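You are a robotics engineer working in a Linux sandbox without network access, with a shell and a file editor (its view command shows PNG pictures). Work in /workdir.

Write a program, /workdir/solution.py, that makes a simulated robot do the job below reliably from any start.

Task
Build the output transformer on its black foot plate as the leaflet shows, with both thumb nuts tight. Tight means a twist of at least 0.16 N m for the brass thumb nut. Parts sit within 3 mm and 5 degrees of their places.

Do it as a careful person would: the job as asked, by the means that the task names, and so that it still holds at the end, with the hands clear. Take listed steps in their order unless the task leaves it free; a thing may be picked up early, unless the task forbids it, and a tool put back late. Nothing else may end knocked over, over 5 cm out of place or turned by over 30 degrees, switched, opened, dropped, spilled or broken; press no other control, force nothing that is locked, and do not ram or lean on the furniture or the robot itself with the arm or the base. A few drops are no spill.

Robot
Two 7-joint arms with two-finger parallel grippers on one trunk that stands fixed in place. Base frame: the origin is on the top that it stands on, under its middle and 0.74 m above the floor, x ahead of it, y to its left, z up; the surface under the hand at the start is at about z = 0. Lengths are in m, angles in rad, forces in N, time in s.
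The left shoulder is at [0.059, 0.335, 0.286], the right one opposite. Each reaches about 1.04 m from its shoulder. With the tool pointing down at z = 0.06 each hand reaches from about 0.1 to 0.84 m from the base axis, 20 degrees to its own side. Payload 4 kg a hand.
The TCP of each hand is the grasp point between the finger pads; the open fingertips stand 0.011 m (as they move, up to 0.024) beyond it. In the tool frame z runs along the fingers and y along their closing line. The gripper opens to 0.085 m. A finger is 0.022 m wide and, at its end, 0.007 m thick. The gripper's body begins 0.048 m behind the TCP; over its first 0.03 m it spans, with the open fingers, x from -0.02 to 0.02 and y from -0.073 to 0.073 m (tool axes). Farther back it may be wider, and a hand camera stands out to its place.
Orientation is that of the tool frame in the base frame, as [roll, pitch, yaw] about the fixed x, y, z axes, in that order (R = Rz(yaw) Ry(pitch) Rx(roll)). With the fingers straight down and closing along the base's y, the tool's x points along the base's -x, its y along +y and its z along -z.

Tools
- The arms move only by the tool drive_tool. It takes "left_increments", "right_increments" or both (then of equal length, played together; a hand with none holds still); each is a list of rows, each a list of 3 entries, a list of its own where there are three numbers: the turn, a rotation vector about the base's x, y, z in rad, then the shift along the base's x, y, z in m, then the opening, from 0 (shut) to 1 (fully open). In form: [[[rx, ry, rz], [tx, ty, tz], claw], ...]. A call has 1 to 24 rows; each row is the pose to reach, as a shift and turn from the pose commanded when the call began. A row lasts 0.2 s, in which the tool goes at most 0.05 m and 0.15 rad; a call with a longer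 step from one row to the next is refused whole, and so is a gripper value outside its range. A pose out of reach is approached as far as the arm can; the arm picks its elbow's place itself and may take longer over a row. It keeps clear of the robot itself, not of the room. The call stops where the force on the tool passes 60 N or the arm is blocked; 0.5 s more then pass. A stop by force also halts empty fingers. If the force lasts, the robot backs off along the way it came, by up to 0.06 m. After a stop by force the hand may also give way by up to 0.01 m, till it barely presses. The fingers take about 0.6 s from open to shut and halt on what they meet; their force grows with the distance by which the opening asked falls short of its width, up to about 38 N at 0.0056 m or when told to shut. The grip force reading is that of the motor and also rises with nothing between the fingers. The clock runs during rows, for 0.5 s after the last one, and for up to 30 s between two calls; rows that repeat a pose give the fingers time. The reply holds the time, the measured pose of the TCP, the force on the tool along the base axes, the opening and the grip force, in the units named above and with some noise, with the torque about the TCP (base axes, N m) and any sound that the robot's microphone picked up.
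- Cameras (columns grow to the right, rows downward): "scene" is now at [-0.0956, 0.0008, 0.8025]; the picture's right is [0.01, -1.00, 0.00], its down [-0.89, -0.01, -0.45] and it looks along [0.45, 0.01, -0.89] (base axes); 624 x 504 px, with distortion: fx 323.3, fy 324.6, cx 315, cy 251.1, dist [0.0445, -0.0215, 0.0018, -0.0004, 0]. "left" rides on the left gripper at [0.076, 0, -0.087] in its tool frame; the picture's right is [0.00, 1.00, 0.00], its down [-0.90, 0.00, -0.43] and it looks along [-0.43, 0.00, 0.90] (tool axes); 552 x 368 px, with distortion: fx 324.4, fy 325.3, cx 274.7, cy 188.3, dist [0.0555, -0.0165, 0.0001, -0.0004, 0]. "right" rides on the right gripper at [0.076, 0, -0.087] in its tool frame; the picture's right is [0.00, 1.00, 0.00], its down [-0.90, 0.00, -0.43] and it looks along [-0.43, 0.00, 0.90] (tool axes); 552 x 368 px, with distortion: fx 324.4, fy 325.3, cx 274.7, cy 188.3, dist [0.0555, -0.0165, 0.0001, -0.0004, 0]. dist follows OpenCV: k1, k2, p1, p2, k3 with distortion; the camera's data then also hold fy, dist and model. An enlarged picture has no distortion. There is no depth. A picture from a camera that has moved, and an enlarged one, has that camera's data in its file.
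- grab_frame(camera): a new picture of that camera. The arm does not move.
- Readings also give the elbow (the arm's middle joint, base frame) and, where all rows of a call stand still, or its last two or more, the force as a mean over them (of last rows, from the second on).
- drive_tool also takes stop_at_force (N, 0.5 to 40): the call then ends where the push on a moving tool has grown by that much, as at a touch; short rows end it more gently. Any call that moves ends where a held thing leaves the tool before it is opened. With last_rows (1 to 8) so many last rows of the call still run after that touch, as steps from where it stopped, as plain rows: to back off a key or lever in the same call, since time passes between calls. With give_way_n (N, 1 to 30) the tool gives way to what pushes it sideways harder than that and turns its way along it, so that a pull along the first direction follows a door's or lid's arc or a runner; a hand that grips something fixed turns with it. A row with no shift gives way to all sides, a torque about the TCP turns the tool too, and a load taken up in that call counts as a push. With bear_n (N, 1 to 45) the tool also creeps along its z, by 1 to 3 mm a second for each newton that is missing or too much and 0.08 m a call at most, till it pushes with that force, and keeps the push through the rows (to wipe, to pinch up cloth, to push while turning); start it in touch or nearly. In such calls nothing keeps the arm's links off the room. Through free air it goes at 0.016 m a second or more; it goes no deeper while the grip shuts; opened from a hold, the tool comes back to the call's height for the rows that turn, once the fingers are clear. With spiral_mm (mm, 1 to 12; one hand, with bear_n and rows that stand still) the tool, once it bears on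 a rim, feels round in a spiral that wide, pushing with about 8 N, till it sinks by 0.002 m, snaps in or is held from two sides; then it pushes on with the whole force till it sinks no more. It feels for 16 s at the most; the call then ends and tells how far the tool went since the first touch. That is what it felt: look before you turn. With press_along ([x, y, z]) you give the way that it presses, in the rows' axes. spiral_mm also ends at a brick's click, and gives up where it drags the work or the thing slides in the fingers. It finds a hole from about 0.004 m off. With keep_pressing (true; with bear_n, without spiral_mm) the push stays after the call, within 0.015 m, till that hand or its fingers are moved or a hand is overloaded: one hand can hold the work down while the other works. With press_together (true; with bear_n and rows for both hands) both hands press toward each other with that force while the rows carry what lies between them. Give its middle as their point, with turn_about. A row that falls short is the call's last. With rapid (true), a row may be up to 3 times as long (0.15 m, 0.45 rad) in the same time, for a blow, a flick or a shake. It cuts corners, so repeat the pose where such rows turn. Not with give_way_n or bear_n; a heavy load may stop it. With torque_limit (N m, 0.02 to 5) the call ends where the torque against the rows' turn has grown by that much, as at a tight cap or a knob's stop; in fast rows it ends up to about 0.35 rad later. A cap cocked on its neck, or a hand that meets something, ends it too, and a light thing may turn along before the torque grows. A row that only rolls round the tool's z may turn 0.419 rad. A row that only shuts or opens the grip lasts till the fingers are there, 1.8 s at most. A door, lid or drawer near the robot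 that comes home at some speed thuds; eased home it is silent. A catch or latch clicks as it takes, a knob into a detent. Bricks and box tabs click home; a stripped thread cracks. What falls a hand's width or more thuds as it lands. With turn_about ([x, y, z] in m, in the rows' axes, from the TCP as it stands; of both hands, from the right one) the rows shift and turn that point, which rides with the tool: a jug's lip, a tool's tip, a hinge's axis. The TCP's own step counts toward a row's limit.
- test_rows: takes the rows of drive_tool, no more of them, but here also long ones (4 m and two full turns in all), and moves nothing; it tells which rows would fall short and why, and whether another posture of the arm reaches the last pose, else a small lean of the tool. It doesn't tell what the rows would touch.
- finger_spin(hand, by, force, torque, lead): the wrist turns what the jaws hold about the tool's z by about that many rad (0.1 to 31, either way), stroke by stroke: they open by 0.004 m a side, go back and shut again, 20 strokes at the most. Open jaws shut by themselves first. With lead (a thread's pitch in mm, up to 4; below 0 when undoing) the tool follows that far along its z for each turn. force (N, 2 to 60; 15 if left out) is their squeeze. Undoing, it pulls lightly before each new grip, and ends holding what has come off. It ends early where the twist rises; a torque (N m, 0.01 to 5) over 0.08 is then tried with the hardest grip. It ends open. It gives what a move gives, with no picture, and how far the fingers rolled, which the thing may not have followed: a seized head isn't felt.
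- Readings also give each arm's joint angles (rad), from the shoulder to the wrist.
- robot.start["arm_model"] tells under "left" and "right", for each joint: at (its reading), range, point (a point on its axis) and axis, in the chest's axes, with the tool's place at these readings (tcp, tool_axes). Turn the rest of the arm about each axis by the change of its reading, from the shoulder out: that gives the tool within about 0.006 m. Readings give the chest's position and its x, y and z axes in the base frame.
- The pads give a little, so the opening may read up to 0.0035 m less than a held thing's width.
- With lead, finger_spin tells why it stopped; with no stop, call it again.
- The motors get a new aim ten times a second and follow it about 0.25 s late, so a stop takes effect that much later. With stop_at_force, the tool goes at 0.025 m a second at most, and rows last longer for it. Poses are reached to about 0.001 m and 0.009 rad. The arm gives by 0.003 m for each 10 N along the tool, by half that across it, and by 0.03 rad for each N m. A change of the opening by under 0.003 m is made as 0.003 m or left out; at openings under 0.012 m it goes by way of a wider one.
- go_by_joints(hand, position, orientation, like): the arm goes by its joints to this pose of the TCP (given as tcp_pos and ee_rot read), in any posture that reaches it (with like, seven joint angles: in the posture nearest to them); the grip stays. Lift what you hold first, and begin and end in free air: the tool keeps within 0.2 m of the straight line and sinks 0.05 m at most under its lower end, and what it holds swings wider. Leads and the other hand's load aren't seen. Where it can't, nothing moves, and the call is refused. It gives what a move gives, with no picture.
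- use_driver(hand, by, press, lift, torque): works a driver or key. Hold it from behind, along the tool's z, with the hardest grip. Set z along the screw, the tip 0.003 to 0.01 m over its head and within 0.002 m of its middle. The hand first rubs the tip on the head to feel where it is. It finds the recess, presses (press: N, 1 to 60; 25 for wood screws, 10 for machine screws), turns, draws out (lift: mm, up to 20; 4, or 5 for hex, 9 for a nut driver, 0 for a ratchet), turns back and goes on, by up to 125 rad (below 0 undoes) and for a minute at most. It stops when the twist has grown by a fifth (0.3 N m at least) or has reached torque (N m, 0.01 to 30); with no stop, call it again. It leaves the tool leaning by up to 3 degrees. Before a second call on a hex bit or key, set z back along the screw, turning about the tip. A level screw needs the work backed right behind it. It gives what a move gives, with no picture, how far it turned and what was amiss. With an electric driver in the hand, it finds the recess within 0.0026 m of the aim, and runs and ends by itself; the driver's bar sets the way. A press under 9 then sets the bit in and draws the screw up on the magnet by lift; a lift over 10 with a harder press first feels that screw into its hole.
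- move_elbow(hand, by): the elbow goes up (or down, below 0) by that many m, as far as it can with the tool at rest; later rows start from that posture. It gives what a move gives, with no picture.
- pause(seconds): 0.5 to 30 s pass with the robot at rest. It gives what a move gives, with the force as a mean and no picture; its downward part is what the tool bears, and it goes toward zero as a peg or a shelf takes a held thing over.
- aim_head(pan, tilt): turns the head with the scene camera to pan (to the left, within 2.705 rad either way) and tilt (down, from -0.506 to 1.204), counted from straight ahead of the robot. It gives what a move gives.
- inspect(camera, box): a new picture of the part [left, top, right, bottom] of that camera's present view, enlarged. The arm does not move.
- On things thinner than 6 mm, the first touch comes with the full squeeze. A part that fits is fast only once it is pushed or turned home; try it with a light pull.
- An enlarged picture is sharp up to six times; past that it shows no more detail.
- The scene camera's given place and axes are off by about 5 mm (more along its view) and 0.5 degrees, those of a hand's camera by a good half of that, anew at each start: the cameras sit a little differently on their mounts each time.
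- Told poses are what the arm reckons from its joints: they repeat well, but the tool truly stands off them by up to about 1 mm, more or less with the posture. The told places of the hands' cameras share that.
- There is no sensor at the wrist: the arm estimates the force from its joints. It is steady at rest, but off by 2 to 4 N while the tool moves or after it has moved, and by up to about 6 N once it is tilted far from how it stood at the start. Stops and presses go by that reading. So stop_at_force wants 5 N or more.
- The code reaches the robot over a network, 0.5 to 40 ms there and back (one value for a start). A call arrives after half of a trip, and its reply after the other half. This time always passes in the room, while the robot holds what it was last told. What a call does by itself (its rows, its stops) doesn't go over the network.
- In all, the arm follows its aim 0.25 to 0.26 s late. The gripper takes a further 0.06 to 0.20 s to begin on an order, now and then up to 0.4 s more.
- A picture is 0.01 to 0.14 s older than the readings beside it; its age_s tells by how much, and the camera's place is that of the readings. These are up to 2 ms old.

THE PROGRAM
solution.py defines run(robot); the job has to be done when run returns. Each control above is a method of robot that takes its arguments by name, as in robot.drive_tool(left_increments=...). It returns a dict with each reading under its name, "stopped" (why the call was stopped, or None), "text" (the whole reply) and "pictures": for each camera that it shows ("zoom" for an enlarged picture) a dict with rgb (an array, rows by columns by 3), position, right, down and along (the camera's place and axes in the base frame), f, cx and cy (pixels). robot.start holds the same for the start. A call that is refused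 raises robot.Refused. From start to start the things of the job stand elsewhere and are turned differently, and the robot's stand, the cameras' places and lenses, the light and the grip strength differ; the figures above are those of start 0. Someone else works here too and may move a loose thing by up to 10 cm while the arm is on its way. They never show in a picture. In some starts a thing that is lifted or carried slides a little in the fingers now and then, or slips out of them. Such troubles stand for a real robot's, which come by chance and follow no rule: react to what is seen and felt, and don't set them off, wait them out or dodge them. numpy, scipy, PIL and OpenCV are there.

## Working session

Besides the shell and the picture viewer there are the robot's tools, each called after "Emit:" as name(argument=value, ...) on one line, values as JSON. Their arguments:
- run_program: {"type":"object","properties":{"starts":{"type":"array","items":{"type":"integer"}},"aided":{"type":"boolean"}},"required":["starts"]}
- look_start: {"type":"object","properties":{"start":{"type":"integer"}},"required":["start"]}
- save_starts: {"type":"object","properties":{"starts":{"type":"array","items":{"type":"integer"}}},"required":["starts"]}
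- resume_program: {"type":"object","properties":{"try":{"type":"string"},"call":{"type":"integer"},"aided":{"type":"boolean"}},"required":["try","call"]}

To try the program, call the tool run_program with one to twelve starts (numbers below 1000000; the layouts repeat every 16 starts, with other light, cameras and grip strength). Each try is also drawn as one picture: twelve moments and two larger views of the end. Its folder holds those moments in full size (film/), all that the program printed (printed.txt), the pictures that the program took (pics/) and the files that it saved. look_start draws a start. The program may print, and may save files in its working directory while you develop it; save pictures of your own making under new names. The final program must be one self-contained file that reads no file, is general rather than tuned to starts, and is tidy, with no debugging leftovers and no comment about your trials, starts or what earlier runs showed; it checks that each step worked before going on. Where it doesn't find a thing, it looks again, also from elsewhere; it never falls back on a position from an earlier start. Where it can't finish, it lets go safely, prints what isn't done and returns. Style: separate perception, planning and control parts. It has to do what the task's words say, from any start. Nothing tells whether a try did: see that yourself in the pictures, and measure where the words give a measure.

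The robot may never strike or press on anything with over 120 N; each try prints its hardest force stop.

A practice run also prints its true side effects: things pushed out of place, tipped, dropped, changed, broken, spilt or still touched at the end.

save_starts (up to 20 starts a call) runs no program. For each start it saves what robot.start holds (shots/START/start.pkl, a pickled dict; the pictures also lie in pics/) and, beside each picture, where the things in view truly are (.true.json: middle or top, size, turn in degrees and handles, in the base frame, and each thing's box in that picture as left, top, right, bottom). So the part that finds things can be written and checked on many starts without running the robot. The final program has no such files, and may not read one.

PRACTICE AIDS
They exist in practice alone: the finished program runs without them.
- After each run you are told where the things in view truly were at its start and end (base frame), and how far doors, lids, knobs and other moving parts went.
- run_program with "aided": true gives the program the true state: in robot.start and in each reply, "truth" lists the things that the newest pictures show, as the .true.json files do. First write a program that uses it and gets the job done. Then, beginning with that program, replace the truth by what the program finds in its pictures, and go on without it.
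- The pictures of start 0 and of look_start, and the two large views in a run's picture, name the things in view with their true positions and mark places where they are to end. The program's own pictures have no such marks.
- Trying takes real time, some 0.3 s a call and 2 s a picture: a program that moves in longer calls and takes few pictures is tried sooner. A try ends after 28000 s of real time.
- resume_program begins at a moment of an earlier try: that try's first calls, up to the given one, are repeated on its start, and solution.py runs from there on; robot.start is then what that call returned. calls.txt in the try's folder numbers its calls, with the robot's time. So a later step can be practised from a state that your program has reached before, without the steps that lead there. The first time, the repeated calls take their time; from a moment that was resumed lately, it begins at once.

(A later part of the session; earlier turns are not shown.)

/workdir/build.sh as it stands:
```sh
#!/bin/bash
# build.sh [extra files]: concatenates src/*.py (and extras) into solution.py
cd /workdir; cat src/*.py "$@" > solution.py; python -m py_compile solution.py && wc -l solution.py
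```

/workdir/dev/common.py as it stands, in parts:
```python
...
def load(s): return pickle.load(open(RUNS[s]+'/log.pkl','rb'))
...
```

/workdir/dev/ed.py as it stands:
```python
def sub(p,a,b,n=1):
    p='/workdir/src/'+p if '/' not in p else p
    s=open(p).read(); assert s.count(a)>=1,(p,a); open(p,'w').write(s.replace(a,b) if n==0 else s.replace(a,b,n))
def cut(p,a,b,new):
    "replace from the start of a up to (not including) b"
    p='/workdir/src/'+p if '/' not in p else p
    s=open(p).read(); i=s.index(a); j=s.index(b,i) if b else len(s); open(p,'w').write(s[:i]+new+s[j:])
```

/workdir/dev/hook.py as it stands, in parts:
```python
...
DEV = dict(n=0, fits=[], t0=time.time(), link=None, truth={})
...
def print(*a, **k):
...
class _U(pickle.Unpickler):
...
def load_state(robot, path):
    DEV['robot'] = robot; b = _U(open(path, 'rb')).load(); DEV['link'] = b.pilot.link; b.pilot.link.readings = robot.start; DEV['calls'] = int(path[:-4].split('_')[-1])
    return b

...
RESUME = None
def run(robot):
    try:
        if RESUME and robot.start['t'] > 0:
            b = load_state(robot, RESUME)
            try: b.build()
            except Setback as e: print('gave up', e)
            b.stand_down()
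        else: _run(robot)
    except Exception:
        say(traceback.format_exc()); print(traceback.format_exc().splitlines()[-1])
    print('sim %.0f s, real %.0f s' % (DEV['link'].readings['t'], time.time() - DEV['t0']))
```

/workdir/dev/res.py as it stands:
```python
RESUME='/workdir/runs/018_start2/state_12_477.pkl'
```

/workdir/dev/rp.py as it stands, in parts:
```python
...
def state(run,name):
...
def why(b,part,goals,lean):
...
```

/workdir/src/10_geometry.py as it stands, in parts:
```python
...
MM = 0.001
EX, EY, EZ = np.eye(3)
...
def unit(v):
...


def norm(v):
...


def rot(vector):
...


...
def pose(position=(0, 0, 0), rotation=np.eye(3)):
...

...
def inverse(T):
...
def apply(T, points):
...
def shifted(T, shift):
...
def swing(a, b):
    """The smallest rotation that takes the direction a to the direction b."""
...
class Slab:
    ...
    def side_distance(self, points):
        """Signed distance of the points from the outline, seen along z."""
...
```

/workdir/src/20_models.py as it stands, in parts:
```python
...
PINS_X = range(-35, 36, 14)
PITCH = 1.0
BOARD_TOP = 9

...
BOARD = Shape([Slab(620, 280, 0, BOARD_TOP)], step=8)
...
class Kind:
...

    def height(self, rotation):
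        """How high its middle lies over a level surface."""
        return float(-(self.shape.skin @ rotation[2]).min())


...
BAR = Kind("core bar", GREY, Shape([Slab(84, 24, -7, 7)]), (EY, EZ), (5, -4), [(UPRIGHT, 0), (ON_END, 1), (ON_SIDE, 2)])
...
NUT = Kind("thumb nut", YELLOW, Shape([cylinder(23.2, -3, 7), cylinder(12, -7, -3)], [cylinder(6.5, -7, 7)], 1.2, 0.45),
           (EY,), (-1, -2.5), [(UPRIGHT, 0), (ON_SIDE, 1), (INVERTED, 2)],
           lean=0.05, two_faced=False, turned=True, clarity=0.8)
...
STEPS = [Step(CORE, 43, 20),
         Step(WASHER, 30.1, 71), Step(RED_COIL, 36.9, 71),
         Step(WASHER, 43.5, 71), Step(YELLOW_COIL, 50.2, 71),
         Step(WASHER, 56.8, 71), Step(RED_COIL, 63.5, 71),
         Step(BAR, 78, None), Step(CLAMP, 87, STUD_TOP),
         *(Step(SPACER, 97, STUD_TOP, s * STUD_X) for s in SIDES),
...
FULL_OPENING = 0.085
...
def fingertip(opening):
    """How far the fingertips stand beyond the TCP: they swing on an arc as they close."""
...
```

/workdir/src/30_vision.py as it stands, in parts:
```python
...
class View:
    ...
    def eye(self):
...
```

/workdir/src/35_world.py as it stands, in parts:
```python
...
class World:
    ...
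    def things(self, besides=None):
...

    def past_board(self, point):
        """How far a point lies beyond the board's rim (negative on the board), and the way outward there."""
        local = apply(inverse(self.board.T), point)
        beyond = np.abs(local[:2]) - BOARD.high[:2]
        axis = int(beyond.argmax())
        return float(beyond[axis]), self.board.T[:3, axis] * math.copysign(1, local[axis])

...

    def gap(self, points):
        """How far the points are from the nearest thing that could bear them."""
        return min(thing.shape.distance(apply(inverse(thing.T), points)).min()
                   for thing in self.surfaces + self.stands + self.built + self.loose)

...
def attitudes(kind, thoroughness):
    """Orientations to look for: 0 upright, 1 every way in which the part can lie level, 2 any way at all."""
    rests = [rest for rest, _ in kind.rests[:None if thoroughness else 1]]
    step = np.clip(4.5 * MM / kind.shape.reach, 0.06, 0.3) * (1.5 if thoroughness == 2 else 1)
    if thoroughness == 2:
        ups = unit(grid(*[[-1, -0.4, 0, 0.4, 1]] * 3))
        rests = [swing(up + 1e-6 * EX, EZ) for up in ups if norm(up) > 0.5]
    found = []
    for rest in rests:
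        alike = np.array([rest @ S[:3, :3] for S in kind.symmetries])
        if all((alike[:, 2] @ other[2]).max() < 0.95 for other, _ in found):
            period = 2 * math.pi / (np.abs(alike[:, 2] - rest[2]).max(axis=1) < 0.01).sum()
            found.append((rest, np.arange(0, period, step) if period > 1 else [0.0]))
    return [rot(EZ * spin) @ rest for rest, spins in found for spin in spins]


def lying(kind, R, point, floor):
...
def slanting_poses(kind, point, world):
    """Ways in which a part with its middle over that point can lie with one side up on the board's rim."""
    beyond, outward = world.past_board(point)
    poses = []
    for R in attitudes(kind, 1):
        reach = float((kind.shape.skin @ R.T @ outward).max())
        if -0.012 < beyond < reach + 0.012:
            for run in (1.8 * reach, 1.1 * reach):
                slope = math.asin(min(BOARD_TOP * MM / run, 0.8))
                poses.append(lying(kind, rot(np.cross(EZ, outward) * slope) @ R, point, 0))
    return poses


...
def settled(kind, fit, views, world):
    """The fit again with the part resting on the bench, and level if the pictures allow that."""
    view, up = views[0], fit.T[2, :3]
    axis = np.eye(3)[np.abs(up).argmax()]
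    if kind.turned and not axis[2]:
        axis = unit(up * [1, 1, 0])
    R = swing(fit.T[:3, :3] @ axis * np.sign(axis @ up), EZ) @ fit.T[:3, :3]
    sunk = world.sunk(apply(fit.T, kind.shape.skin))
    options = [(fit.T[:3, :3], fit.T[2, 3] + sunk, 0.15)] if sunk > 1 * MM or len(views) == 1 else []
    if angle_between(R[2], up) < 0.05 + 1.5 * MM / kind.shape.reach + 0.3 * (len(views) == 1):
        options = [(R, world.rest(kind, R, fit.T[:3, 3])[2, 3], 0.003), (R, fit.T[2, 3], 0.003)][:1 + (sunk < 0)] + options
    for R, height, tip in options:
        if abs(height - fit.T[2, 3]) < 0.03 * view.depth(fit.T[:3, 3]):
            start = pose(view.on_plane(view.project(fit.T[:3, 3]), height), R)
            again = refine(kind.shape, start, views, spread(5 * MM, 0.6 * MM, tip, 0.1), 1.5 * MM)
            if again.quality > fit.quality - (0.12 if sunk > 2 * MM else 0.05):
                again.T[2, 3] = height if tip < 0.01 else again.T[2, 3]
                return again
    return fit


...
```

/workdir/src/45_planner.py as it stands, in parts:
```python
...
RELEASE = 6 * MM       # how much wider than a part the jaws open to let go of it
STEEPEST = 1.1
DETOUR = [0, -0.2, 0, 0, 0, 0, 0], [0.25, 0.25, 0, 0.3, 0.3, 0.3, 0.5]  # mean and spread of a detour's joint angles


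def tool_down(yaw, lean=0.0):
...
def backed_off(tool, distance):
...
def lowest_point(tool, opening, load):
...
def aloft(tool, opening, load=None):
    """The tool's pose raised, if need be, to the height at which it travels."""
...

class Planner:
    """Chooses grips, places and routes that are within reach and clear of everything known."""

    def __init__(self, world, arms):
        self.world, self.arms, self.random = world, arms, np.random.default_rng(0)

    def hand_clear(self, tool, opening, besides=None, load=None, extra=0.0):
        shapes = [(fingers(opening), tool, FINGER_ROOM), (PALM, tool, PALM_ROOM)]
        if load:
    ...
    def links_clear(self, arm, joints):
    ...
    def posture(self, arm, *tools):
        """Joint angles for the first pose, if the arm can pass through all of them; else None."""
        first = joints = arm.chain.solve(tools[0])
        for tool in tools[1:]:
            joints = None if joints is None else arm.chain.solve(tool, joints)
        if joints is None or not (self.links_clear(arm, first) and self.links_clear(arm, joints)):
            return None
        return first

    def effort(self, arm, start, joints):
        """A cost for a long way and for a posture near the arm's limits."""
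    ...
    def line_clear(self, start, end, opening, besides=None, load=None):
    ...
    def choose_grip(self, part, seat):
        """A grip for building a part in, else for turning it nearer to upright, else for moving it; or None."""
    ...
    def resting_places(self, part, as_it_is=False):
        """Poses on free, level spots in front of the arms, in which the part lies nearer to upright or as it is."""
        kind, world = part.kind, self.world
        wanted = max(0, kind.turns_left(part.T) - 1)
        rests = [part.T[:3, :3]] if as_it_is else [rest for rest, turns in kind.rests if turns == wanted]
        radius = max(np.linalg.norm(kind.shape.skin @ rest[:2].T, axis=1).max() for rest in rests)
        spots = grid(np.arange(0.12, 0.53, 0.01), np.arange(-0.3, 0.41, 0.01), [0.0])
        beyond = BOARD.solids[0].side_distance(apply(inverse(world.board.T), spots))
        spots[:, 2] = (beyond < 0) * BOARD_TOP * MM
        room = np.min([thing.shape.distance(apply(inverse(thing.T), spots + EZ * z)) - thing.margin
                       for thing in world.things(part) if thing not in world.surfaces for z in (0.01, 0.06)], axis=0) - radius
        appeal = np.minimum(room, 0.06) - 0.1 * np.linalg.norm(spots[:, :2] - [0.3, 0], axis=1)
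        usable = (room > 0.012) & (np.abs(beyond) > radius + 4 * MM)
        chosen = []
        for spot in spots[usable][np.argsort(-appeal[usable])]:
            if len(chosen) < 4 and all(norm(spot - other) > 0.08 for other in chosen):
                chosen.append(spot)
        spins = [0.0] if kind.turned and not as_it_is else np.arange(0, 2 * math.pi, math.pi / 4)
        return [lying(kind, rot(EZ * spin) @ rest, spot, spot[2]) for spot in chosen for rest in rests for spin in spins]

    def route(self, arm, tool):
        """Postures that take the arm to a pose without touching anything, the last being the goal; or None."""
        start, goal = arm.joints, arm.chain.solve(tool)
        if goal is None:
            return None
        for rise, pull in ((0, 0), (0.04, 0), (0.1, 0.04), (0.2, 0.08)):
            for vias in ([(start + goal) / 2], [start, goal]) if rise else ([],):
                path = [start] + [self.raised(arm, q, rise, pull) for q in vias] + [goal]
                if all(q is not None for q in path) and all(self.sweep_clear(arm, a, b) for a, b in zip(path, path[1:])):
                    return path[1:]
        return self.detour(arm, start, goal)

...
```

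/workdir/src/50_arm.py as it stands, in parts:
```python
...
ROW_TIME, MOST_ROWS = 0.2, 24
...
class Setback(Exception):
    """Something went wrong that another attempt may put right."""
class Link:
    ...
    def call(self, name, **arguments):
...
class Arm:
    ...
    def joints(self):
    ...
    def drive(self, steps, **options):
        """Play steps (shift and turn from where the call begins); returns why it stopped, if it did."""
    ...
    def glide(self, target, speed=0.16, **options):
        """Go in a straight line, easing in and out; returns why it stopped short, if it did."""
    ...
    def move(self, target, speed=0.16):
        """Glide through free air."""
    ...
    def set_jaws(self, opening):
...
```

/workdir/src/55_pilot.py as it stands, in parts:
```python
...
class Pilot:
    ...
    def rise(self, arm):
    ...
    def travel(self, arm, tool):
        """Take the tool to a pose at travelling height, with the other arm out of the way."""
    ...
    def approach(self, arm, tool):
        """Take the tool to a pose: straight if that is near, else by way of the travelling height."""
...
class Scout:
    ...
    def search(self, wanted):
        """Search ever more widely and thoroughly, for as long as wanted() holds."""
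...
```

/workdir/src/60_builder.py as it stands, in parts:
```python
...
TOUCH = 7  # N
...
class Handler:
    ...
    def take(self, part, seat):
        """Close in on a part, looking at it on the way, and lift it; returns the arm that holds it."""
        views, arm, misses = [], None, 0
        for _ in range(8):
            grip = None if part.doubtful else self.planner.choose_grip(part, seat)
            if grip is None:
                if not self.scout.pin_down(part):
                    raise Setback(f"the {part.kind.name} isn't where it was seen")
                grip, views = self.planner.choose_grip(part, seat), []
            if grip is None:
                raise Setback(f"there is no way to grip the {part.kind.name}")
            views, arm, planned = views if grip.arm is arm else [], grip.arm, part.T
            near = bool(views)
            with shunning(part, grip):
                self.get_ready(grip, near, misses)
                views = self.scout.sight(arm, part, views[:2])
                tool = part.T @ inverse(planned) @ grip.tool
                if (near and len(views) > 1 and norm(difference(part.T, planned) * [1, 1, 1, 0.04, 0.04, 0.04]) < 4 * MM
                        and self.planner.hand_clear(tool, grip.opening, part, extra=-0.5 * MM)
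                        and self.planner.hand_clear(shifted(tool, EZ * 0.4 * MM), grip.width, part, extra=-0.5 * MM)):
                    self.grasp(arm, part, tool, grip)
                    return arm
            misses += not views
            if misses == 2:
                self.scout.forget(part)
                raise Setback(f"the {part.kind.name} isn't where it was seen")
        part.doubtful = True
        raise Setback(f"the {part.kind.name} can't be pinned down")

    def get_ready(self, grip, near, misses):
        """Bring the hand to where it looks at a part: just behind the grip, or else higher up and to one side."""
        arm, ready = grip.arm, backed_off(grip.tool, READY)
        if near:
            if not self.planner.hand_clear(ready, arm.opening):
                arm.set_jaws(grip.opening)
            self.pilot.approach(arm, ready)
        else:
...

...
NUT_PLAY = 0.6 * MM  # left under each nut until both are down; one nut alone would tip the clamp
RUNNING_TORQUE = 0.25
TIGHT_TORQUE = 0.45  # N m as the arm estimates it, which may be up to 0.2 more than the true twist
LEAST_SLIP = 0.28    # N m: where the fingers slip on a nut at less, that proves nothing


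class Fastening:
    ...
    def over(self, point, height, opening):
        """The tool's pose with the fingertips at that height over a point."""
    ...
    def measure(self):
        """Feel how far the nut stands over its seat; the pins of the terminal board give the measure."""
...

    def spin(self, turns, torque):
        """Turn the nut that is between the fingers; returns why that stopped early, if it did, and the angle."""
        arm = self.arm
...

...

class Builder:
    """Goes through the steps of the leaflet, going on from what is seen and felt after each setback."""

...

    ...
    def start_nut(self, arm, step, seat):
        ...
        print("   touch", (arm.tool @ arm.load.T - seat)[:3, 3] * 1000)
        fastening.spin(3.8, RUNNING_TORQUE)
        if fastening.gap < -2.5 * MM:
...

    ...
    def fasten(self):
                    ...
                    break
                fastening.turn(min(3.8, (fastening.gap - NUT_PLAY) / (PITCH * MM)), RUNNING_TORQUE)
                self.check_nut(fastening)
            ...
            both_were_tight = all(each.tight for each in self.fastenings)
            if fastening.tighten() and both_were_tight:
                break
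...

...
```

```bash
cd /workdir && cat > /tmp/e.py <<'E'
exec(open('/workdir/dev/ed.py').read())
sub('45_planner.py','''        if joints is None or not (self.links_clear(arm, first) and self.links_clear(arm, joints)):
            return None
        return first
''','''        if joints is None or abs(joints[4] - first[4]) > WRIST_ROLL:
            return None
        return first if self.links_clear(arm, first) and self.links_clear(arm, joints) else None
''')
sub('45_planner.py','''STEEPEST = 1.1
''','''STEEPEST = 1.1
WRIST_ROLL = 0.45      # the most that a straight move may roll the forearm; past that the arm swings its elbow out
''')
sub('35_world.py','''for up in ups if norm(up) > 0.5]''','''for up in ups if norm(up) > 0.5 and (up[2] > 0 or len(kind.rests) > 1)]''')
E
python /tmp/e.py; ./build.sh dev/hook.py; cat dev/common.py | head -12; cat > /tmp/t.py <<'E'
exec(open('/workdir/dev/rp.py').read())
np.set_printoptions(precision=2,suppress=True,linewidth=200)
for run,n in (('023_start1','state_7_322'),('023_start8','state_7_340')):
    b=state(run,n); w=b.world
    part=[p for p in w.loose if p.kind is BAR][0]
    print(run,part.T, [(p.kind.name,(p.T[:3,3]*1e3).round()) for p in w.loose])
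    why(b,part,[w.foot.T@STEPS[7].seat],0.3)
    print('asis');why(b,part,b.planner.resting_places(part,True),0.5)
E
python /tmp/t.py | cut -c1-200 | head -90
```

```text
2344 solution.py
import glob,pickle,time,sys
for f in sorted(glob.glob('/workdir/src/*.py')): exec(compile(open(f).read(),f,'exec'))
np.set_printoptions(precision=2,suppress=True,linewidth=190)
RUNS={s:f'/workdir/runs/{"007" if s in(4,8) else "008"}_start{s}' for s in(0,1,3,4,6,7,8,10,11,14)}
def load(s): return pickle.load(open(RUNS[s]+'/log.pkl','rb'))
def draw(view,items,crop=None,w=400):
    im=np.clip(view.rgb,0,255).astype(np.uint8); allp=[]
    pts=[(outline(view,sh,T)[1],c) for sh,T,c in items]
    x0=y0=0; s=w/im.shape[1]
    if crop and pts and len(pts[0][0]):
        p=pts[0][0]; c=(p.min(0)+p.max(0))/2; r=max((p.max(0)-p.min(0)).max()*crop/2,20); x0,y0=c[0]-r,c[1]-r*.75; s=w/2/r
    im=cv2.warpAffine(im,np.array([[s,0,-x0*s],[0,s,-y0*s]]),(w,int(w*.75)),flags=cv2.INTER_CUBIC)
023_start1 [[ 0.65 -0.76 -0.    0.1 ]
 [ 0.76  0.65 -0.    0.2 ]
 [ 0.    0.    1.    0.01]
 [ 0.    0.    0.    1.  ]] [('terminal board', array([435., -95.,  25.])), ('thumb nut', array([211.,  69.,  11.])), ('thumb nut', array([ 290., -126.,   16.])), ('core bar', array([103., 198.,   7.]
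0.00 w24 z [ 0.  0. -1.] x [-0.65 -0.76 -0.  ] ['reach', 'links']
0.00 w24 z [ 0.  0. -1.] x [0.65 0.76 0.  ] ['reach', 'links']
0.31 w24 z [-0.08 -0.1  -0.99] x [ 0.65  0.75 -0.13] ['reach', 'links']
0.31 w24 z [-0.08 -0.1  -0.99] x [-0.65 -0.75  0.13] ['reach', 'links']
0.31 w24 z [ 0.09  0.1  -0.99] x [-0.65 -0.75 -0.13] ['reach', 'links']
0.31 w24 z [ 0.09  0.1  -0.99] x [0.65 0.75 0.13] ['reach', 'links']
0.73 w24 z [-0.17 -0.19 -0.97] x [ 0.63  0.73 -0.26] ['reach', 'links']
0.73 w24 z [-0.17 -0.19 -0.97] x [-0.63 -0.73  0.26] ['reach', 'links']
0.73 w24 z [ 0.17  0.2  -0.97] x [-0.63 -0.73 -0.26] ['reach', 'links']
0.73 w24 z [ 0.17  0.2  -0.97] x [0.63 0.73 0.26] ['reach', 'links']
asis
0.00 w24 z [ 0.  0. -1.] x [-0.65 -0.76 -0.  ] ['reach', 'links']
0.00 w24 z [ 0.  0. -1.] x [0.65 0.76 0.  ] ['reach', 'links']
0.30 w24 z [-0.08 -0.1  -0.99] x [ 0.65  0.75 -0.13] ['reach', 'links']
0.30 w24 z [-0.08 -0.1  -0.99] x [-0.65 -0.75  0.13] ['reach', 'links']
0.31 w24 z [ 0.09  0.1  -0.99] x [-0.65 -0.75 -0.13] ['reach', 'links']
0.31 w24 z [ 0.09  0.1  -0.99] x [0.65 0.75 0.13] ['reach', 'links']
0.72 w24 z [-0.17 -0.19 -0.97] x [ 0.63  0.73 -0.26] ['reach', 'links']
0.72 w24 z [-0.17 -0.19 -0.97] x [-0.63 -0.73  0.26] ['reach', 'links']
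0.72 w24 z [ 0.17  0.2  -0.97] x [-0.63 -0.73 -0.26] ['reach', 'links']
0.72 w24 z [ 0.17  0.2  -0.97] x [0.63 0.73 0.26] ['reach', 'links']
1.23 w24 z [-0.25 -0.29 -0.93] x [ 0.6   0.7  -0.38] ['reach', 'links']
1.23 w24 z [-0.25 -0.29 -0.93] x [-0.6  -0.7   0.38] ['reach', 'links']
1.24 w24 z [ 0.25  0.29 -0.92] x [-0.6  -0.7  -0.39] ['reach', 'links']
1.24 w24 z [ 0.25  0.29 -0.92] x [0.6  0.7  0.39] ['reach', 'links']
023_start8 [[-0.   -0.89  0.45  0.46]
 [ 1.   -0.    0.01  0.33]
 [-0.    0.45  0.89  0.01]
 [ 0.    0.    0.    1.  ]] [('terminal board', array([385., 105.,  25.])), ('thumb nut', array([218.,  83.,  16.])), ('thumb nut', array([342., 270.,  16.])), ('spacer', array([458., 163.,   8.])), (
0.32 w24 z [-0.45 -0.01 -0.89] x [-0.  1. -0.] ['links', 'reach']
0.32 w24 z [-0.45 -0.01 -0.89] x [ 0. -1.  0.] ['links', 'reach']
0.63 w24 z [-0.44  0.13 -0.89] x [-0.05 -0.99 -0.11] ['links', 'reach']
0.63 w24 z [-0.44  0.13 -0.89] x [0.05 0.99 0.11] ['links', 'reach']
0.63 w24 z [-0.44 -0.14 -0.89] x [-0.06  0.99 -0.12] ['links', 'reach']
0.63 w24 z [-0.44 -0.14 -0.89] x [ 0.06 -0.99  0.12] ['links', 'reach']
1.04 w24 z [-0.43  0.25 -0.87] x [-0.11 -0.97 -0.23] ['links', 'reach']
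1.04 w24 z [-0.43  0.25 -0.87] x [0.11 0.97 0.23] ['links', 'reach']
1.05 w24 z [-0.43 -0.26 -0.86] x [-0.12  0.96 -0.24] ['links', 'reach']
1.05 w24 z [-0.43 -0.26 -0.86] x [ 0.12 -0.96  0.24] ['links', 'reach']
asis
1.57 w24 z [-0.45 -0.01 -0.89] x [-0.  1. -0.] ['links', 'reach']
1.57 w24 z [-0.45 -0.01 -0.89] x [ 0. -1.  0.] ['links', 'reach']
1.64 w24 z [-0.44  0.13 -0.89] x [-0.05 -0.99 -0.11] ['links', 'reach']
1.64 w24 z [-0.44  0.13 -0.89] x [0.05 0.99 0.11] ['links', 'reach']
1.65 w24 z [-0.44 -0.14 -0.89] x [-0.06  0.99 -0.12] ['links', 'reach']
1.65 w24 z [-0.44 -0.14 -0.89] x [ 0.06 -0.99  0.12] ['links', 'reach']
```

```bash
cd /workdir && cat > /tmp/e.py <<'E'
exec(open('/workdir/dev/ed.py').read())
sub('20_models.py','''    def height(self, rotation):''','''    def levelled(self, rotation):
        """The nearest orientation in which it lies level."""
        up = rotation[2]
        axis = np.eye(3)[np.abs(up).argmax()]
        if self.turned and not axis[2]:
            axis = unit(up * [1, 1, 0])
        return swing(rotation @ axis * np.sign(axis @ up), EZ) @ rotation

    def height(self, rotation):''')
cut('35_world.py','''    view, up = views[0], fit.T[2, :3]''','''    sunk = world.sunk(apply(fit.T, kind.shape.skin))''','''    view, up, R = views[0], fit.T[2, :3], kind.levelled(fit.T[:3, :3])
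''')
sub('45_planner.py','''class Planner:''','''class Drag:
    """A way to draw a part along under the shut fingers: the arm, its tool's pose on the part, the part's pose after."""

    def __init__(self, arm, tool, goal):
        self.arm, self.tool, self.goal = arm, tool, goal


@contextlib.contextmanager
def supposing(part, T):
    was, part.T = part.T, T
    try:
        yield
    finally:
        part.T = was


class Planner:''')
sub('45_planner.py','''    def route(self, arm, tool):''','''    def choose_drag(self, part, seat):
        """A way to draw a part that can't be gripped to where it can; or None."""
        touches = sorted(self.touches(part), key=lambda item: item[0])
        for goal in itertools.islice(self.drag_goals(part), 20):
            shift = goal[:3, 3] - part.T[:3, 3]
            drags = (Drag(arm, tool, goal) for _, arm, tool in touches
                     if self.posture(arm, tool, shifted(tool, shift), aloft(shifted(tool, shift), 0)) is not None
                     and self.line_clear(tool, shifted(tool, shift), 0, part))
            drag = next(drags, None)
            with supposing(part, goal):
                if drag and self.choose_grip(part, seat):
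                    return drag
        return None

    def touches(self, part):
        """Clear poses of the shut fingers on top of a part, each with its cost and its arm."""
        column = part.T[:3, 3] + np.arange(0, part.shape.reach, 0.5 * MM)[:, None] * EZ
        inside = np.min([solid.distance(apply(inverse(part.T), column)) for solid in part.shape.solids], axis=0) < 0
        top = column[np.flatnonzero(inside).max(initial=0)]
        leans = [np.zeros(3)] + [rot(EZ * a) @ EX * lean for lean in (0.3, 0.6) for a in np.arange(8) * math.pi / 4]
        for arm, lean, yaw in itertools.product(self.arms, leans, np.arange(8) * math.pi / 4):
            tool = backed_off(pose(top, rot(lean) @ tool_down(yaw)), fingertip(0))
            tool = shifted(tool, EZ * (top[2] - lowest_point(tool, 0, None)))
            joints = self.posture(arm, aloft(tool, 0), tool)
            if joints is not None and self.hand_clear(tool, 0, part) and self.line_clear(tool, aloft(tool, 0), 0, part):
                yield self.effort(arm, arm.joints, joints) + 2 * norm(lean), arm, tool

    def drag_goals(self, part):
        """Level poses to which a part can slide without meeting anything or climbing the board; the best first."""
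        world, R, goals = self.world, part.kind.levelled(part.T[:3, :3]), []
        others = [thing for thing in world.things(part) if thing not in world.surfaces]
        from_board = world.beyond_board(apply(part.T, part.shape.skin)).min() < 0
        for bearing in np.arange(16) * math.pi / 8:
            for distance in np.arange(0.01, 0.125, 0.01):
                point = part.T[:3, 3] + rot(EZ * bearing) @ EX * distance
                T = lying(part.kind, R, point, world.ground(point))
                skin = apply(T, part.shape.skin)
                room = min(thing.shape.distance(apply(inverse(thing.T), skin)).min() - thing.margin for thing in others)
                beyond = world.beyond_board(skin)
                if room < min(3 * MM, distance / 4 - 6 * MM) or (beyond.min() < 3 * MM and not from_board):
                    break
                if distance > 0.025 and (beyond.min() > 0 or beyond.max() < -3 * MM):
                    goals.append((min(room, 0.03) - 0.2 * norm(point[:2] - MIDFIELD) - 0.1 * distance, T))
        chosen = []
        for _, T in sorted(goals, key=lambda item: -item[0]):
            if all(norm(T[:3, 3] - other[:3, 3]) > 0.025 for other in chosen):
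                chosen.append(T)
        return iter(chosen)

    def route(self, arm, tool):''')
sub('45_planner.py','''        beyond = BOARD.solids[0].side_distance(apply(inverse(world.board.T), spots))
''','''        beyond = world.beyond_board(spots)
''')
sub('45_planner.py','''spots[:, :2] - [0.3, 0], axis=1)''','''spots[:, :2] - MIDFIELD, axis=1)''')
sub('45_planner.py','''STEEPEST = 1.1
''','''STEEPEST = 1.1
MIDFIELD = (0.3, 0.0)  # where both arms reach best
''')
cut('35_world.py','''    def past_board(self, point):''','''    def gap(self, points):''','''    def beyond_board(self, points):
        """How far points lie beyond the board's rim; negative on the board."""
        return BOARD.solids[0].side_distance(apply(inverse(self.board.T), points))

    def outward(self, point):
        """The way off the board across the rim that is nearest to a point."""
        local = apply(inverse(self.board.T), point)
        axis = int((np.abs(local[:2]) - BOARD.high[:2]).argmax())
        return self.board.T[:3, axis] * math.copysign(1, local[axis])

    def ground(self, point):
        """The height of the board or the table under a point."""
        return BOARD_TOP * MM if self.beyond_board(point) < 0 else 0.0

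    def sunk(self, points):
        """How deep the deepest of the points lies in the table or the board; negative if all are above them."""
        return float(((self.beyond_board(points) < -1 * MM) * BOARD_TOP * MM - points[:, 2]).max())

''')
sub('35_world.py','''    beyond, outward = world.past_board(point)
''','''    beyond, outward = world.beyond_board(point), world.outward(point)
''')
sub('60_builder.py','''            if grip is None:
                raise Setback(f"there is no way to grip the {part.kind.name}")
''','''            if grip is None:
                self.drag(part, seat)
                continue
''')
sub('60_builder.py','''    def get_ready(self, grip, near, misses):''','''    def drag(self, part, seat):
        """Press the shut fingers on a part that can't be gripped, and draw it to where it can."""
        drag = self.planner.choose_drag(part, seat)
        if drag is None:
            raise Setback(f"there is no way to grip the {part.kind.name}")
        arm, shift = drag.arm, (drag.goal[:3, 3] - part.T[:3, 3]) * [1, 1, 0]
        self.pilot.travel(arm, aloft(drag.tool, 0))
        arm.set_jaws(0)
        part.doubtful = True
        arm.move(shifted(drag.tool, EZ * 0.015), 0.08)
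        if arm.glide(shifted(drag.tool, EZ * -0.012), 0.012, stop_at_force=TOUCH):
            arm.drive([np.r_[shift * share, 0, 0, 0] for share in np.linspace(0, 1, MOST_ROWS)],
                      bear_n=TOUCH + 3, press_along=[0, 0, -1])
            part.T = drag.goal
        arm.glide(shifted(arm.tool, EZ * 0.02), 0.05)
        self.pilot.rise(arm)

    def get_ready(self, grip, near, misses):''')
# tightening
cut('60_builder.py','''    def spin(self, turns, torque):''','''class Builder:''','''    def spin(self, turns, squeeze, torque):
        """Turn the nut that is between the fingers; returns why that stopped early, if it did, and the turns made."""
        arm = self.arm
        arm.load, arm.claw = None, (NUT.size[1] + 2 * RELEASE) / FULL_OPENING
        reply = self.pilot.link.call("finger_spin", hand=arm.side, by=2 * math.pi * turns, force=squeeze, torque=torque,
                                     lead=PITCH / MM)
        arm.move(shifted(arm.tool, EZ * 0.018), 0.05)
        print("   spun", round(turns, 1), reply["stopped"], reply["fingers rolled"])
        self.measure()
        return reply["stopped"] or "", reply["fingers rolled"] / (2 * math.pi)

    def turn(self, turns, squeeze, torque):
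        """Put the fingers round the nut and turn it."""
        arm, width = self.arm, NUT.size[1]
        tool = self.over(self.seat[:3, 3], self.seated_top + self.gap - NUT.shape.high[2] - NUT.depths[0], width)
        self.pilot.approach(arm, shifted(tool, EZ * 0.014))
        arm.set_jaws(width + 2 * RELEASE)
        if arm.glide(tool, 0.02, stop_at_force=TOUCH + 2):
            raise Setback("the fingers met something over the thumb nut")
        return self.spin(turns, squeeze, torque)

    def tighten(self):
        """Turn the nut till it withstands the torque or the hardest grip; returns how far it still sank."""
        before = self.gap
        stopped, turns = self.turn(2, HARDEST_SQUEEZE, TIGHT_TORQUE)
        slip = re.search(r"about ([\\d.]+) N m", stopped)
        self.tight = ("torque asked" in stopped or (slip is not None and float(slip[1]) > LEAST_SLIP)
                      or turns * PITCH - (before - self.gap) > LOST_LEAD)
        return before - self.gap


''')
sub('60_builder.py','''RUNNING_TORQUE = 0.25
''','''RUNNING_SQUEEZE, HARDEST_SQUEEZE = 20, 60
RUNNING_TORQUE = 0.25
''')
sub('60_builder.py','''at less, that proves nothing
''','''at less, that proves nothing
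LOST_LEAD = 0.8 * MM  # a nut that sinks this much less than the fingers' turns would make it has withstood them
''')
sub('60_builder.py','fastening.spin(3.8, RUNNING_TORQUE)','fastening.spin(3.8, RUNNING_SQUEEZE, RUNNING_TORQUE)')
sub('60_builder.py','/ (PITCH * MM)), RUNNING_TORQUE)','/ PITCH), RUNNING_SQUEEZE, RUNNING_TORQUE)')
sub('20_models.py','PITCH = 1.0\n','PITCH = 1.0 * MM\n')
sub('60_builder.py','''            if fastening.tighten() and both_were_tight:''','''            if fastening.tighten() < PITCH / 2 and fastening.tight and both_were_tight:''')
E
python /tmp/e.py; grep -n "past_board\|PITCH" src/*.py | cut -c1-150; ./build.sh dev/hook.py; cat > /tmp/t.py <<'E'
exec(open('/workdir/dev/rp.py').read())
np.set_printoptions(precision=2,suppress=True,linewidth=200)
for run,n in (('023_start1','state_7_322'),('023_start8','state_7_340')):
    b=state(run,n); w=b.world
    part=[p for p in w.loose if p.kind is BAR][0]
    t=time.time(); print([(T[:3,3]*1e3).round().tolist() for T in b.planner.drag_goals(part)], time.time()-t)
    t=time.time(); print(len(list(b.planner.touches(part))), time.time()-t)
    t=time.time(); d=b.planner.choose_drag(part,w.foot.T@STEPS[7].seat); print(time.time()-t)
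    if d: print(d.arm.side,d.tool[:3],d.goal[:3,3]*1e3)
E
python /tmp/t.py
```

```text
src/20_models.py:10:PITCH = 1.0 * MM
src/60_builder.py:197:                                     lead=PITCH / MM)
src/60_builder.py:219:                      or turns * PITCH - (before - self.gap) > LOST_LEAD)
src/60_builder.py:389:                fastening.turn(min(3.8, (fastening.gap - NUT_PLAY) / PITCH), RUNNING_SQUEEZE, RUNNING_TORQUE)
src/60_builder.py:395:            if fastening.tighten() < PITCH / 2 and fastening.tight and both_were_tight:
2439 solution.py
[[174.0, 128.0, 7.0], [149.0, 88.0, 7.0], [138.0, 115.0, 7.0], [153.0, 149.0, 7.0], [177.0, 168.0, 7.0], [126.0, 143.0, 7.0], [150.0, 179.0, 7.0], [125.0, 177.0, 7.0], [103.0, 118.0, 7.0], [173.0, 198.0, 7.0], [103.0, 158.0, 7.0], [131.0, 210.0, 7.0], [81.0, 143.0, 7.0], [159.0, 221.0, 7.0], [82.0, 177.0, 7.0], [119.0, 235.0, 7.0], [54.0, 149.0, 7.0], [153.0, 248.0, 7.0], [76.0, 210.0, 7.0], [57.0, 179.0, 7.0], [69.0, 115.0, 7.0], [174.0, 269.0, 7.0], [30.0, 168.0, 7.0], [103.0, 88.0, 7.0], [33.0, 198.0, 7.0], [130.0, 263.0, 7.0], [33.0, 128.0, 7.0], [2.0, 156.0, 7.0], [3.0, 198.0, 7.0], [88.0, 235.0, 7.0], [142.0, 291.0, 7.0], [48.0, 221.0, 7.0], [103.0, 258.0, 7.0], [20.0, 233.0, 7.0], [-7.0, 244.0, 7.0]] 0.3124203681945801
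38 0.8018572330474854
1.2439064979553223
right [[ 0.71  0.68 -0.21  0.11]
 [ 0.71 -0.68  0.21  0.19]
 [-0.   -0.3  -0.96  0.04]] [174.21 127.72   7.  ]
[[432.0, 255.0, 16.0], [434.0, 301.0, 16.0], [435.0, 341.0, 16.0], [420.0, 228.0, 16.0], [462.0, 219.0, 7.0], [462.0, 249.0, 7.0], [462.0, 279.0, 7.0], [427.0, 365.0, 16.0], [420.0, 431.0, 16.0], [462.0, 359.0, 7.0], [432.0, 403.0, 16.0], [462.0, 389.0, 7.0], [462.0, 419.0, 7.0], [462.0, 449.0, 7.0]] 0.1765122413635254
39 0.8827297687530518
27.078061819076538
left [[ 0.68 -0.68  0.3   0.46]
 [-0.71 -0.71 -0.    0.33]
 [ 0.21 -0.21 -0.96  0.05]] [434.19 300.99  16.  ]
```

```bash
cd /workdir && python - <<'E'
exec(open('/workdir/dev/ed.py').read())
sub('dev/hook.py','''            b = load_state(robot, RESUME)''','''            DEV['robot'] = robot
            b = load_state(robot, min(RESUME, key=lambda p: abs(_U(open(p, 'rb')).load().pilot.link.readings['t'] - robot.start['t'])))''')
E
echo "RESUME=['/workdir/runs/023_start8/state_7_333.pkl','/workdir/runs/023_start1/state_7_315.pkl']" > dev/res.py; ./build.sh dev/hook.py dev/res.py
```

```text
2441 solution.py
```

Emit:
resume_program(try="023_start8", call=333)

```text
start 8: the program ran to its end; ended at 680 s after 116 calls; force stops 0; side effects: none; picture: runs/025_start8/film.png
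truly, at the start (base frame, m): three-legged core middle [0.219, 0.433, 0.037], turned -149.0 degrees; insulating washer middle [0.225, -0.067, 0.024], turned -90.0 degrees; insulating washer middle [0.31, -0.067, 0.024], turned -90.0 degrees; yellow coil middle [0.459, 0.477, 0.012], turned -92.0 degrees; insulating washer middle [0.395, -0.067, 0.024], turned -90.0 degrees; red coil middle [0.343, 0.547, 0.006], turned 64.0 degrees; core bar middle [0.463, 0.329, 0.011], turned -90.0 degrees; steel clamp middle [0.385, 0.285, 0.022], turned -90.0 degrees; ceramic spacer middle [0.38, -0.126, 0.007], turned -180.0 degrees; ceramic spacer middle [0.457, 0.163, 0.008], turned -84.0 degrees; brown terminal board middle [0.385, 0.105, 0.028], turned -90.0 degrees; brass thumb nut middle [0.219, 0.083, 0.016], turned -122.0 degrees; brass thumb nut middle [0.342, 0.269, 0.016], turned 79.0 degrees; power supply leaflet middle [0.528, 0.795, 0.133], turned -90.0 degrees; steel thumb nut middle [0.195, 0.733, 0.119], turned -90.0 degrees; small plywood block middle [0.2, 0.61, 0.009], turned -90.0 degrees
truly, at the end (base frame, m): three-legged core middle [0.25, 0.195, 0.043], turned 90.0 degrees; red coil middle [0.25, 0.195, 0.037], turned -90.0 degrees; yellow coil middle [0.25, 0.196, 0.05], turned -90.0 degrees; red coil middle [0.25, 0.196, 0.064], turned -90.0 degrees; core bar middle [0.464, 0.315, 0.007], turned -90.0 degrees; steel clamp middle [0.385, 0.285, 0.022], turned -90.0 degrees; ceramic spacer middle [0.38, -0.126, 0.007], turned -180.0 degrees; ceramic spacer middle [0.457, 0.163, 0.008], turned -84.0 degrees; brown terminal board middle [0.385, 0.105, 0.028], turned -90.0 degrees; brass thumb nut middle [0.219, 0.083, 0.016], turned -122.0 degrees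; brass thumb nut middle [0.342, 0.269, 0.016], turned 79.0 degrees
Setback: the core bar isn't where it was seen
Setback: there is no way to grip the core bar
Setback: there is no way to grip the core bar
Setback: there is no way to grip the core bar
Setback: there is no way to grip the core bar
Setback: there is no way to grip the core bar
Setback: there is no way to grip the core bar
Setback: there is no way to grip the core bar
Setback: there is no way to grip the core bar
Setback: there is no way to grip the core bar
Setback: there is no way to grip the core bar
Setback: there is no way to grip the core bar
gave up too many attempts have failed
sim 680 s, real 387 s
```

Emit:
resume_program(try="023_start1", call=315)

```text
start 1: the program ran to its end; ended at 1442 s after 396 calls; force stops 0; side effects: none; picture: runs/026_start1/film.png
truly, at the start (base frame, m): three-legged core middle [0.249, 0.181, 0.037], turned 142.0 degrees; insulating washer middle [0.275, -0.267, 0.024], turned -90.0 degrees; red coil middle [0.344, 0.349, 0.006], turned -16.0 degrees; insulating washer middle [0.36, -0.267, 0.024], turned -90.0 degrees; yellow coil middle [0.352, 0.151, 0.015], turned 9.0 degrees; insulating washer middle [0.445, -0.267, 0.024], turned -90.0 degrees; red coil middle [0.472, 0.212, 0.015], turned -168.0 degrees; core bar middle [0.105, 0.197, 0.007], turned 49.0 degrees; steel clamp middle [0.435, 0.085, 0.022], turned -90.0 degrees; ceramic spacer middle [0.312, -0.36, 0.008], turned -15.0 degrees; ceramic spacer middle [0.245, -0.16, 0.017], turned 47.0 degrees; brown terminal board middle [0.435, -0.095, 0.028], turned -90.0 degrees; brass thumb nut middle [0.291, -0.126, 0.016], turned 12.0 degrees; brass thumb nut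 middle [0.212, 0.069, 0.011], turned -160.0 degrees; transformer leaflet middle [0.624, 0.03, 0.133], turned -90.0 degrees; transformer kit board middle [0.36, -0.005, 0.012], turned -90.0 degrees
truly, at the end (base frame, m): three-legged core middle [0.3, -0.005, 0.043], turned 90.0 degrees; red coil middle [0.3, -0.005, 0.064], turned -90.0 degrees; yellow coil middle [0.3, -0.005, 0.05], turned -90.0 degrees; red coil middle [0.3, -0.005, 0.037], turned 90.0 degrees; steel clamp middle [0.3, -0.006, 0.084], turned -90.0 degrees; brown terminal board middle [0.3, -0.005, 0.109], turned -90.0 degrees; brass thumb nut middle [0.299, -0.063, 0.116], turned 53.0 degrees; brass thumb nut middle [0.301, 0.053, 0.115], turned 38.0 degrees
sim 1442 s, real 950 s
```

```bash
cd /workdir && cut -c1-220 runs/025_start8/log.txt | grep -v "plan core bar .* None" | head -50; echo; sed -n '/STEP 12/,$p' runs/026_start1/log.txt | grep -E 'spun|gap|STEP|SETB|touch' | cut -c1-200; grep -n "bear_n" runs/026_start1/log.txt | cut -c1-200
```

```text
 496.4 STEP 7 core bar 333
 501.1    follow #0 q0.79 m0.88 at [462.28 329.14  13.18] moved [ -0.56   0.03   1.58 -33.42  94.7   -1.2 ] 1.3s
 503.8    follow #1 q0.94 m1.04 at [462.19 329.03  10.88] moved [-0.1  -0.11 -2.3  19.56 -3.75  3.98] 0.1s
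 503.8    follow #2 q0.84 m0.93 at [462.31 329.19  10.95] moved [ 0.12  0.16  0.06  3.96 -3.48 -1.59] 0.2s
 503.8    plan core bar 1 ('left', 'cost 1.50', 'tilt 0', 'yaw -90', 'open 29', array([-0.  ,  0.  , 19.12])) 3.0s
 542.0      [343] drive_tool l {'stop_at_force': 7} [454.9 330.   38.9] F [-0.3, 0.2, 0.4] w 0.0 q3 -0.00 stopped in row 12 (left hand): the force on the tool changed by as much as was asked; the commanded pose now lies 
 547.3      [344] drive_tool l {'bear_n': 10} [432.1 304.7  34.7] F [4.9, 6.2, 8.9] w 0.0 q3 0.04 
 554.1    follow #3 None
 556.5    follow #4 None
 558.9    follow #5 q0.66 m0.70 at [442.33 291.53  73.77] moved [   8.3    -9.37   57.77 1080.99 1212.27 1125.85] 1.2s
 561.4    follow #6 None
 563.9    follow #7 None
 563.9 !! SETBACK the core bar isn't where it was seen
 563.9 Setback: the core bar isn't where it was seen
 565.8 STEP 7 core bar 359
 568.5    refine #8 q0.69 at [309.59 195.15   0.47] moved [-0.77  0.05  0.43 -1.87 -2.27 -2.15] 0.2s
 568.5    forgot []
 568.5    pick_out (0, 0.88) 9 1.8s [('core bar', [465.0, 316.0, 7.0], 0)] missing []
 568.5    pick_out (1, 0.82) 9 0.1s [] missing []
 579.3    follow #12 q0.99 m1.10 at [463.91 315.23   7.  ] moved [-0.92 -0.68 -0.   -1.92  4.93 -0.69] 0.2s
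 580.8    follow #13 q0.99 m1.10 at [463.97 315.54   7.  ] moved [ 0.06  0.32  0.    1.62 -5.86  0.87] 0.2s
 580.8    follow #14 q0.99 m1.10 at [463.96 315.41   7.  ] moved [-0.01 -0.13 -0.   -0.25  3.1  -0.4 ] 0.2s
 580.8 !! SETBACK there is no way to grip the core bar
 580.8 Setback: there is no way to grip the core bar
 584.3 STEP 7 core bar 377
 588.4    follow #15 q0.99 m1.10 at [464.01 315.6    7.  ] moved [ 0.05  0.19 -0.   -1.08  2.81 -0.16] 0.2s
 589.9    follow #16 q0.99 m1.10 at [463.31 315.4    7.  ] moved [-0.71 -0.2   0.    1.37 -6.04  0.21] 0.2s
 589.9    follow #17 q0.99 m1.10 at [463.7 315.5   7. ] moved [ 0.39  0.1   0.   -0.79  3.4   0.03] 0.2s
 589.9 !! SETBACK there is no way to grip the core bar
 589.9 Setback: there is no way to grip the core bar
 593.4 STEP 7 core bar 384
 597.5    follow #18 q0.99 m1.10 at [464.2 315.4   7. ] moved [ 0.51 -0.1  -0.   -0.89  2.25 -0.28] 0.2s
 599.0    follow #19 q0.99 m1.10 at [463.79 315.39   7.  ] moved [-0.41 -0.01  0.    1.7  -5.73  0.21] 0.2s
 599.0    follow #20 q0.99 m1.10 at [464.01 315.4    7.  ] moved [ 0.22  0.01  0.   -0.95  2.84 -0.  ] 0.3s
 599.0 !! SETBACK there is no way to grip the core bar
 599.0 Setback: there is no way to grip the core bar
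 602.6 STEP 7 core bar 391
 606.7    follow #21 q0.99 m1.10 at [463.86 315.29   7.  ] moved [-0.16 -0.12 -0.   -0.73  3.11 -0.52] 0.5s
 608.5    follow #22 q0.99 m1.10 at [463.7  315.38   7.  ] moved [-0.16  0.1  -0.    1.64 -5.95  0.63] 0.2s
 608.5    follow #23 q0.99 m1.10 at [463.8  315.35   7.  ] moved [ 0.1  -0.03  0.   -0.56  3.01 -0.2 ] 0.2s
 608.5 !! SETBACK there is no way to grip the core bar
 608.5 Setback: there is no way to grip the core bar
 612.2 STEP 7 core bar 398
 616.3    follow #24 q0.97 m1.08 at [464.08 315.73   7.  ] moved [ 0.29  0.38  0.   -0.82  3.01  0.05] 0.2s
 617.8    follow #25 q0.99 m1.10 at [463.91 315.48   7.  ] moved [-0.17 -0.25  0.    1.32 -6.28  0.18] 0.2s
 617.8    follow #26 q0.98 m1.09 at [464.03 315.61   7.  ] moved [ 0.12  0.14  0.   -0.64  3.35  0.11] 0.3s
 617.8 !! SETBACK there is no way to grip the core bar
 617.8 Setback: there is no way to grip the core bar
 621.5 STEP 7 core bar 405
 625.5    follow #27 q0.99 m1.10 at [463.73 315.58   7.  ] moved [-0.3  -0.04 -0.   -0.37  2.82 -0.77] 0.5s

 643.4 STEP 12 thumb nut 530
 690.8 STEP 12 thumb nut 551
 723.7    touch [ 0.06 -0.04  4.58]
 787.8    spun 3.8 None 15.708
 816.9    gap 3.7 -3.38
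 816.9 STEP 13 thumb nut 589
 848.0    touch [ 0.01 -0.27  4.59]
 915.3    spun 3.8 None 17.977
 951.6    gap 3.4 -3.09
 951.6 STEP 14 fasten 629
1024.1    spun 2.8 None 17.593
1044.5    gap 0.9 -3.09
1119.3    spun 3.1 None 15.708
1143.1    gap 1.2 -3.38
1166.0    spun 0.6 None 3.77
1174.1    gap 0.9 -3.38
1235.5    spun 2 None 12.566
1260.5    gap -0.1 -3.38
1330.6    spun 2 None 12.566
1346.1    gap 0.6 -3.09
1415.1    spun 2 None 12.566
1438.0    gap 0.0 -3.38
13: 424.7      [329] drive_tool r {'bear_n': 10} [179.6 123.5  37.7] F [1.1, 2.5, 8.8] w 0.0 q3 -0.20 
```

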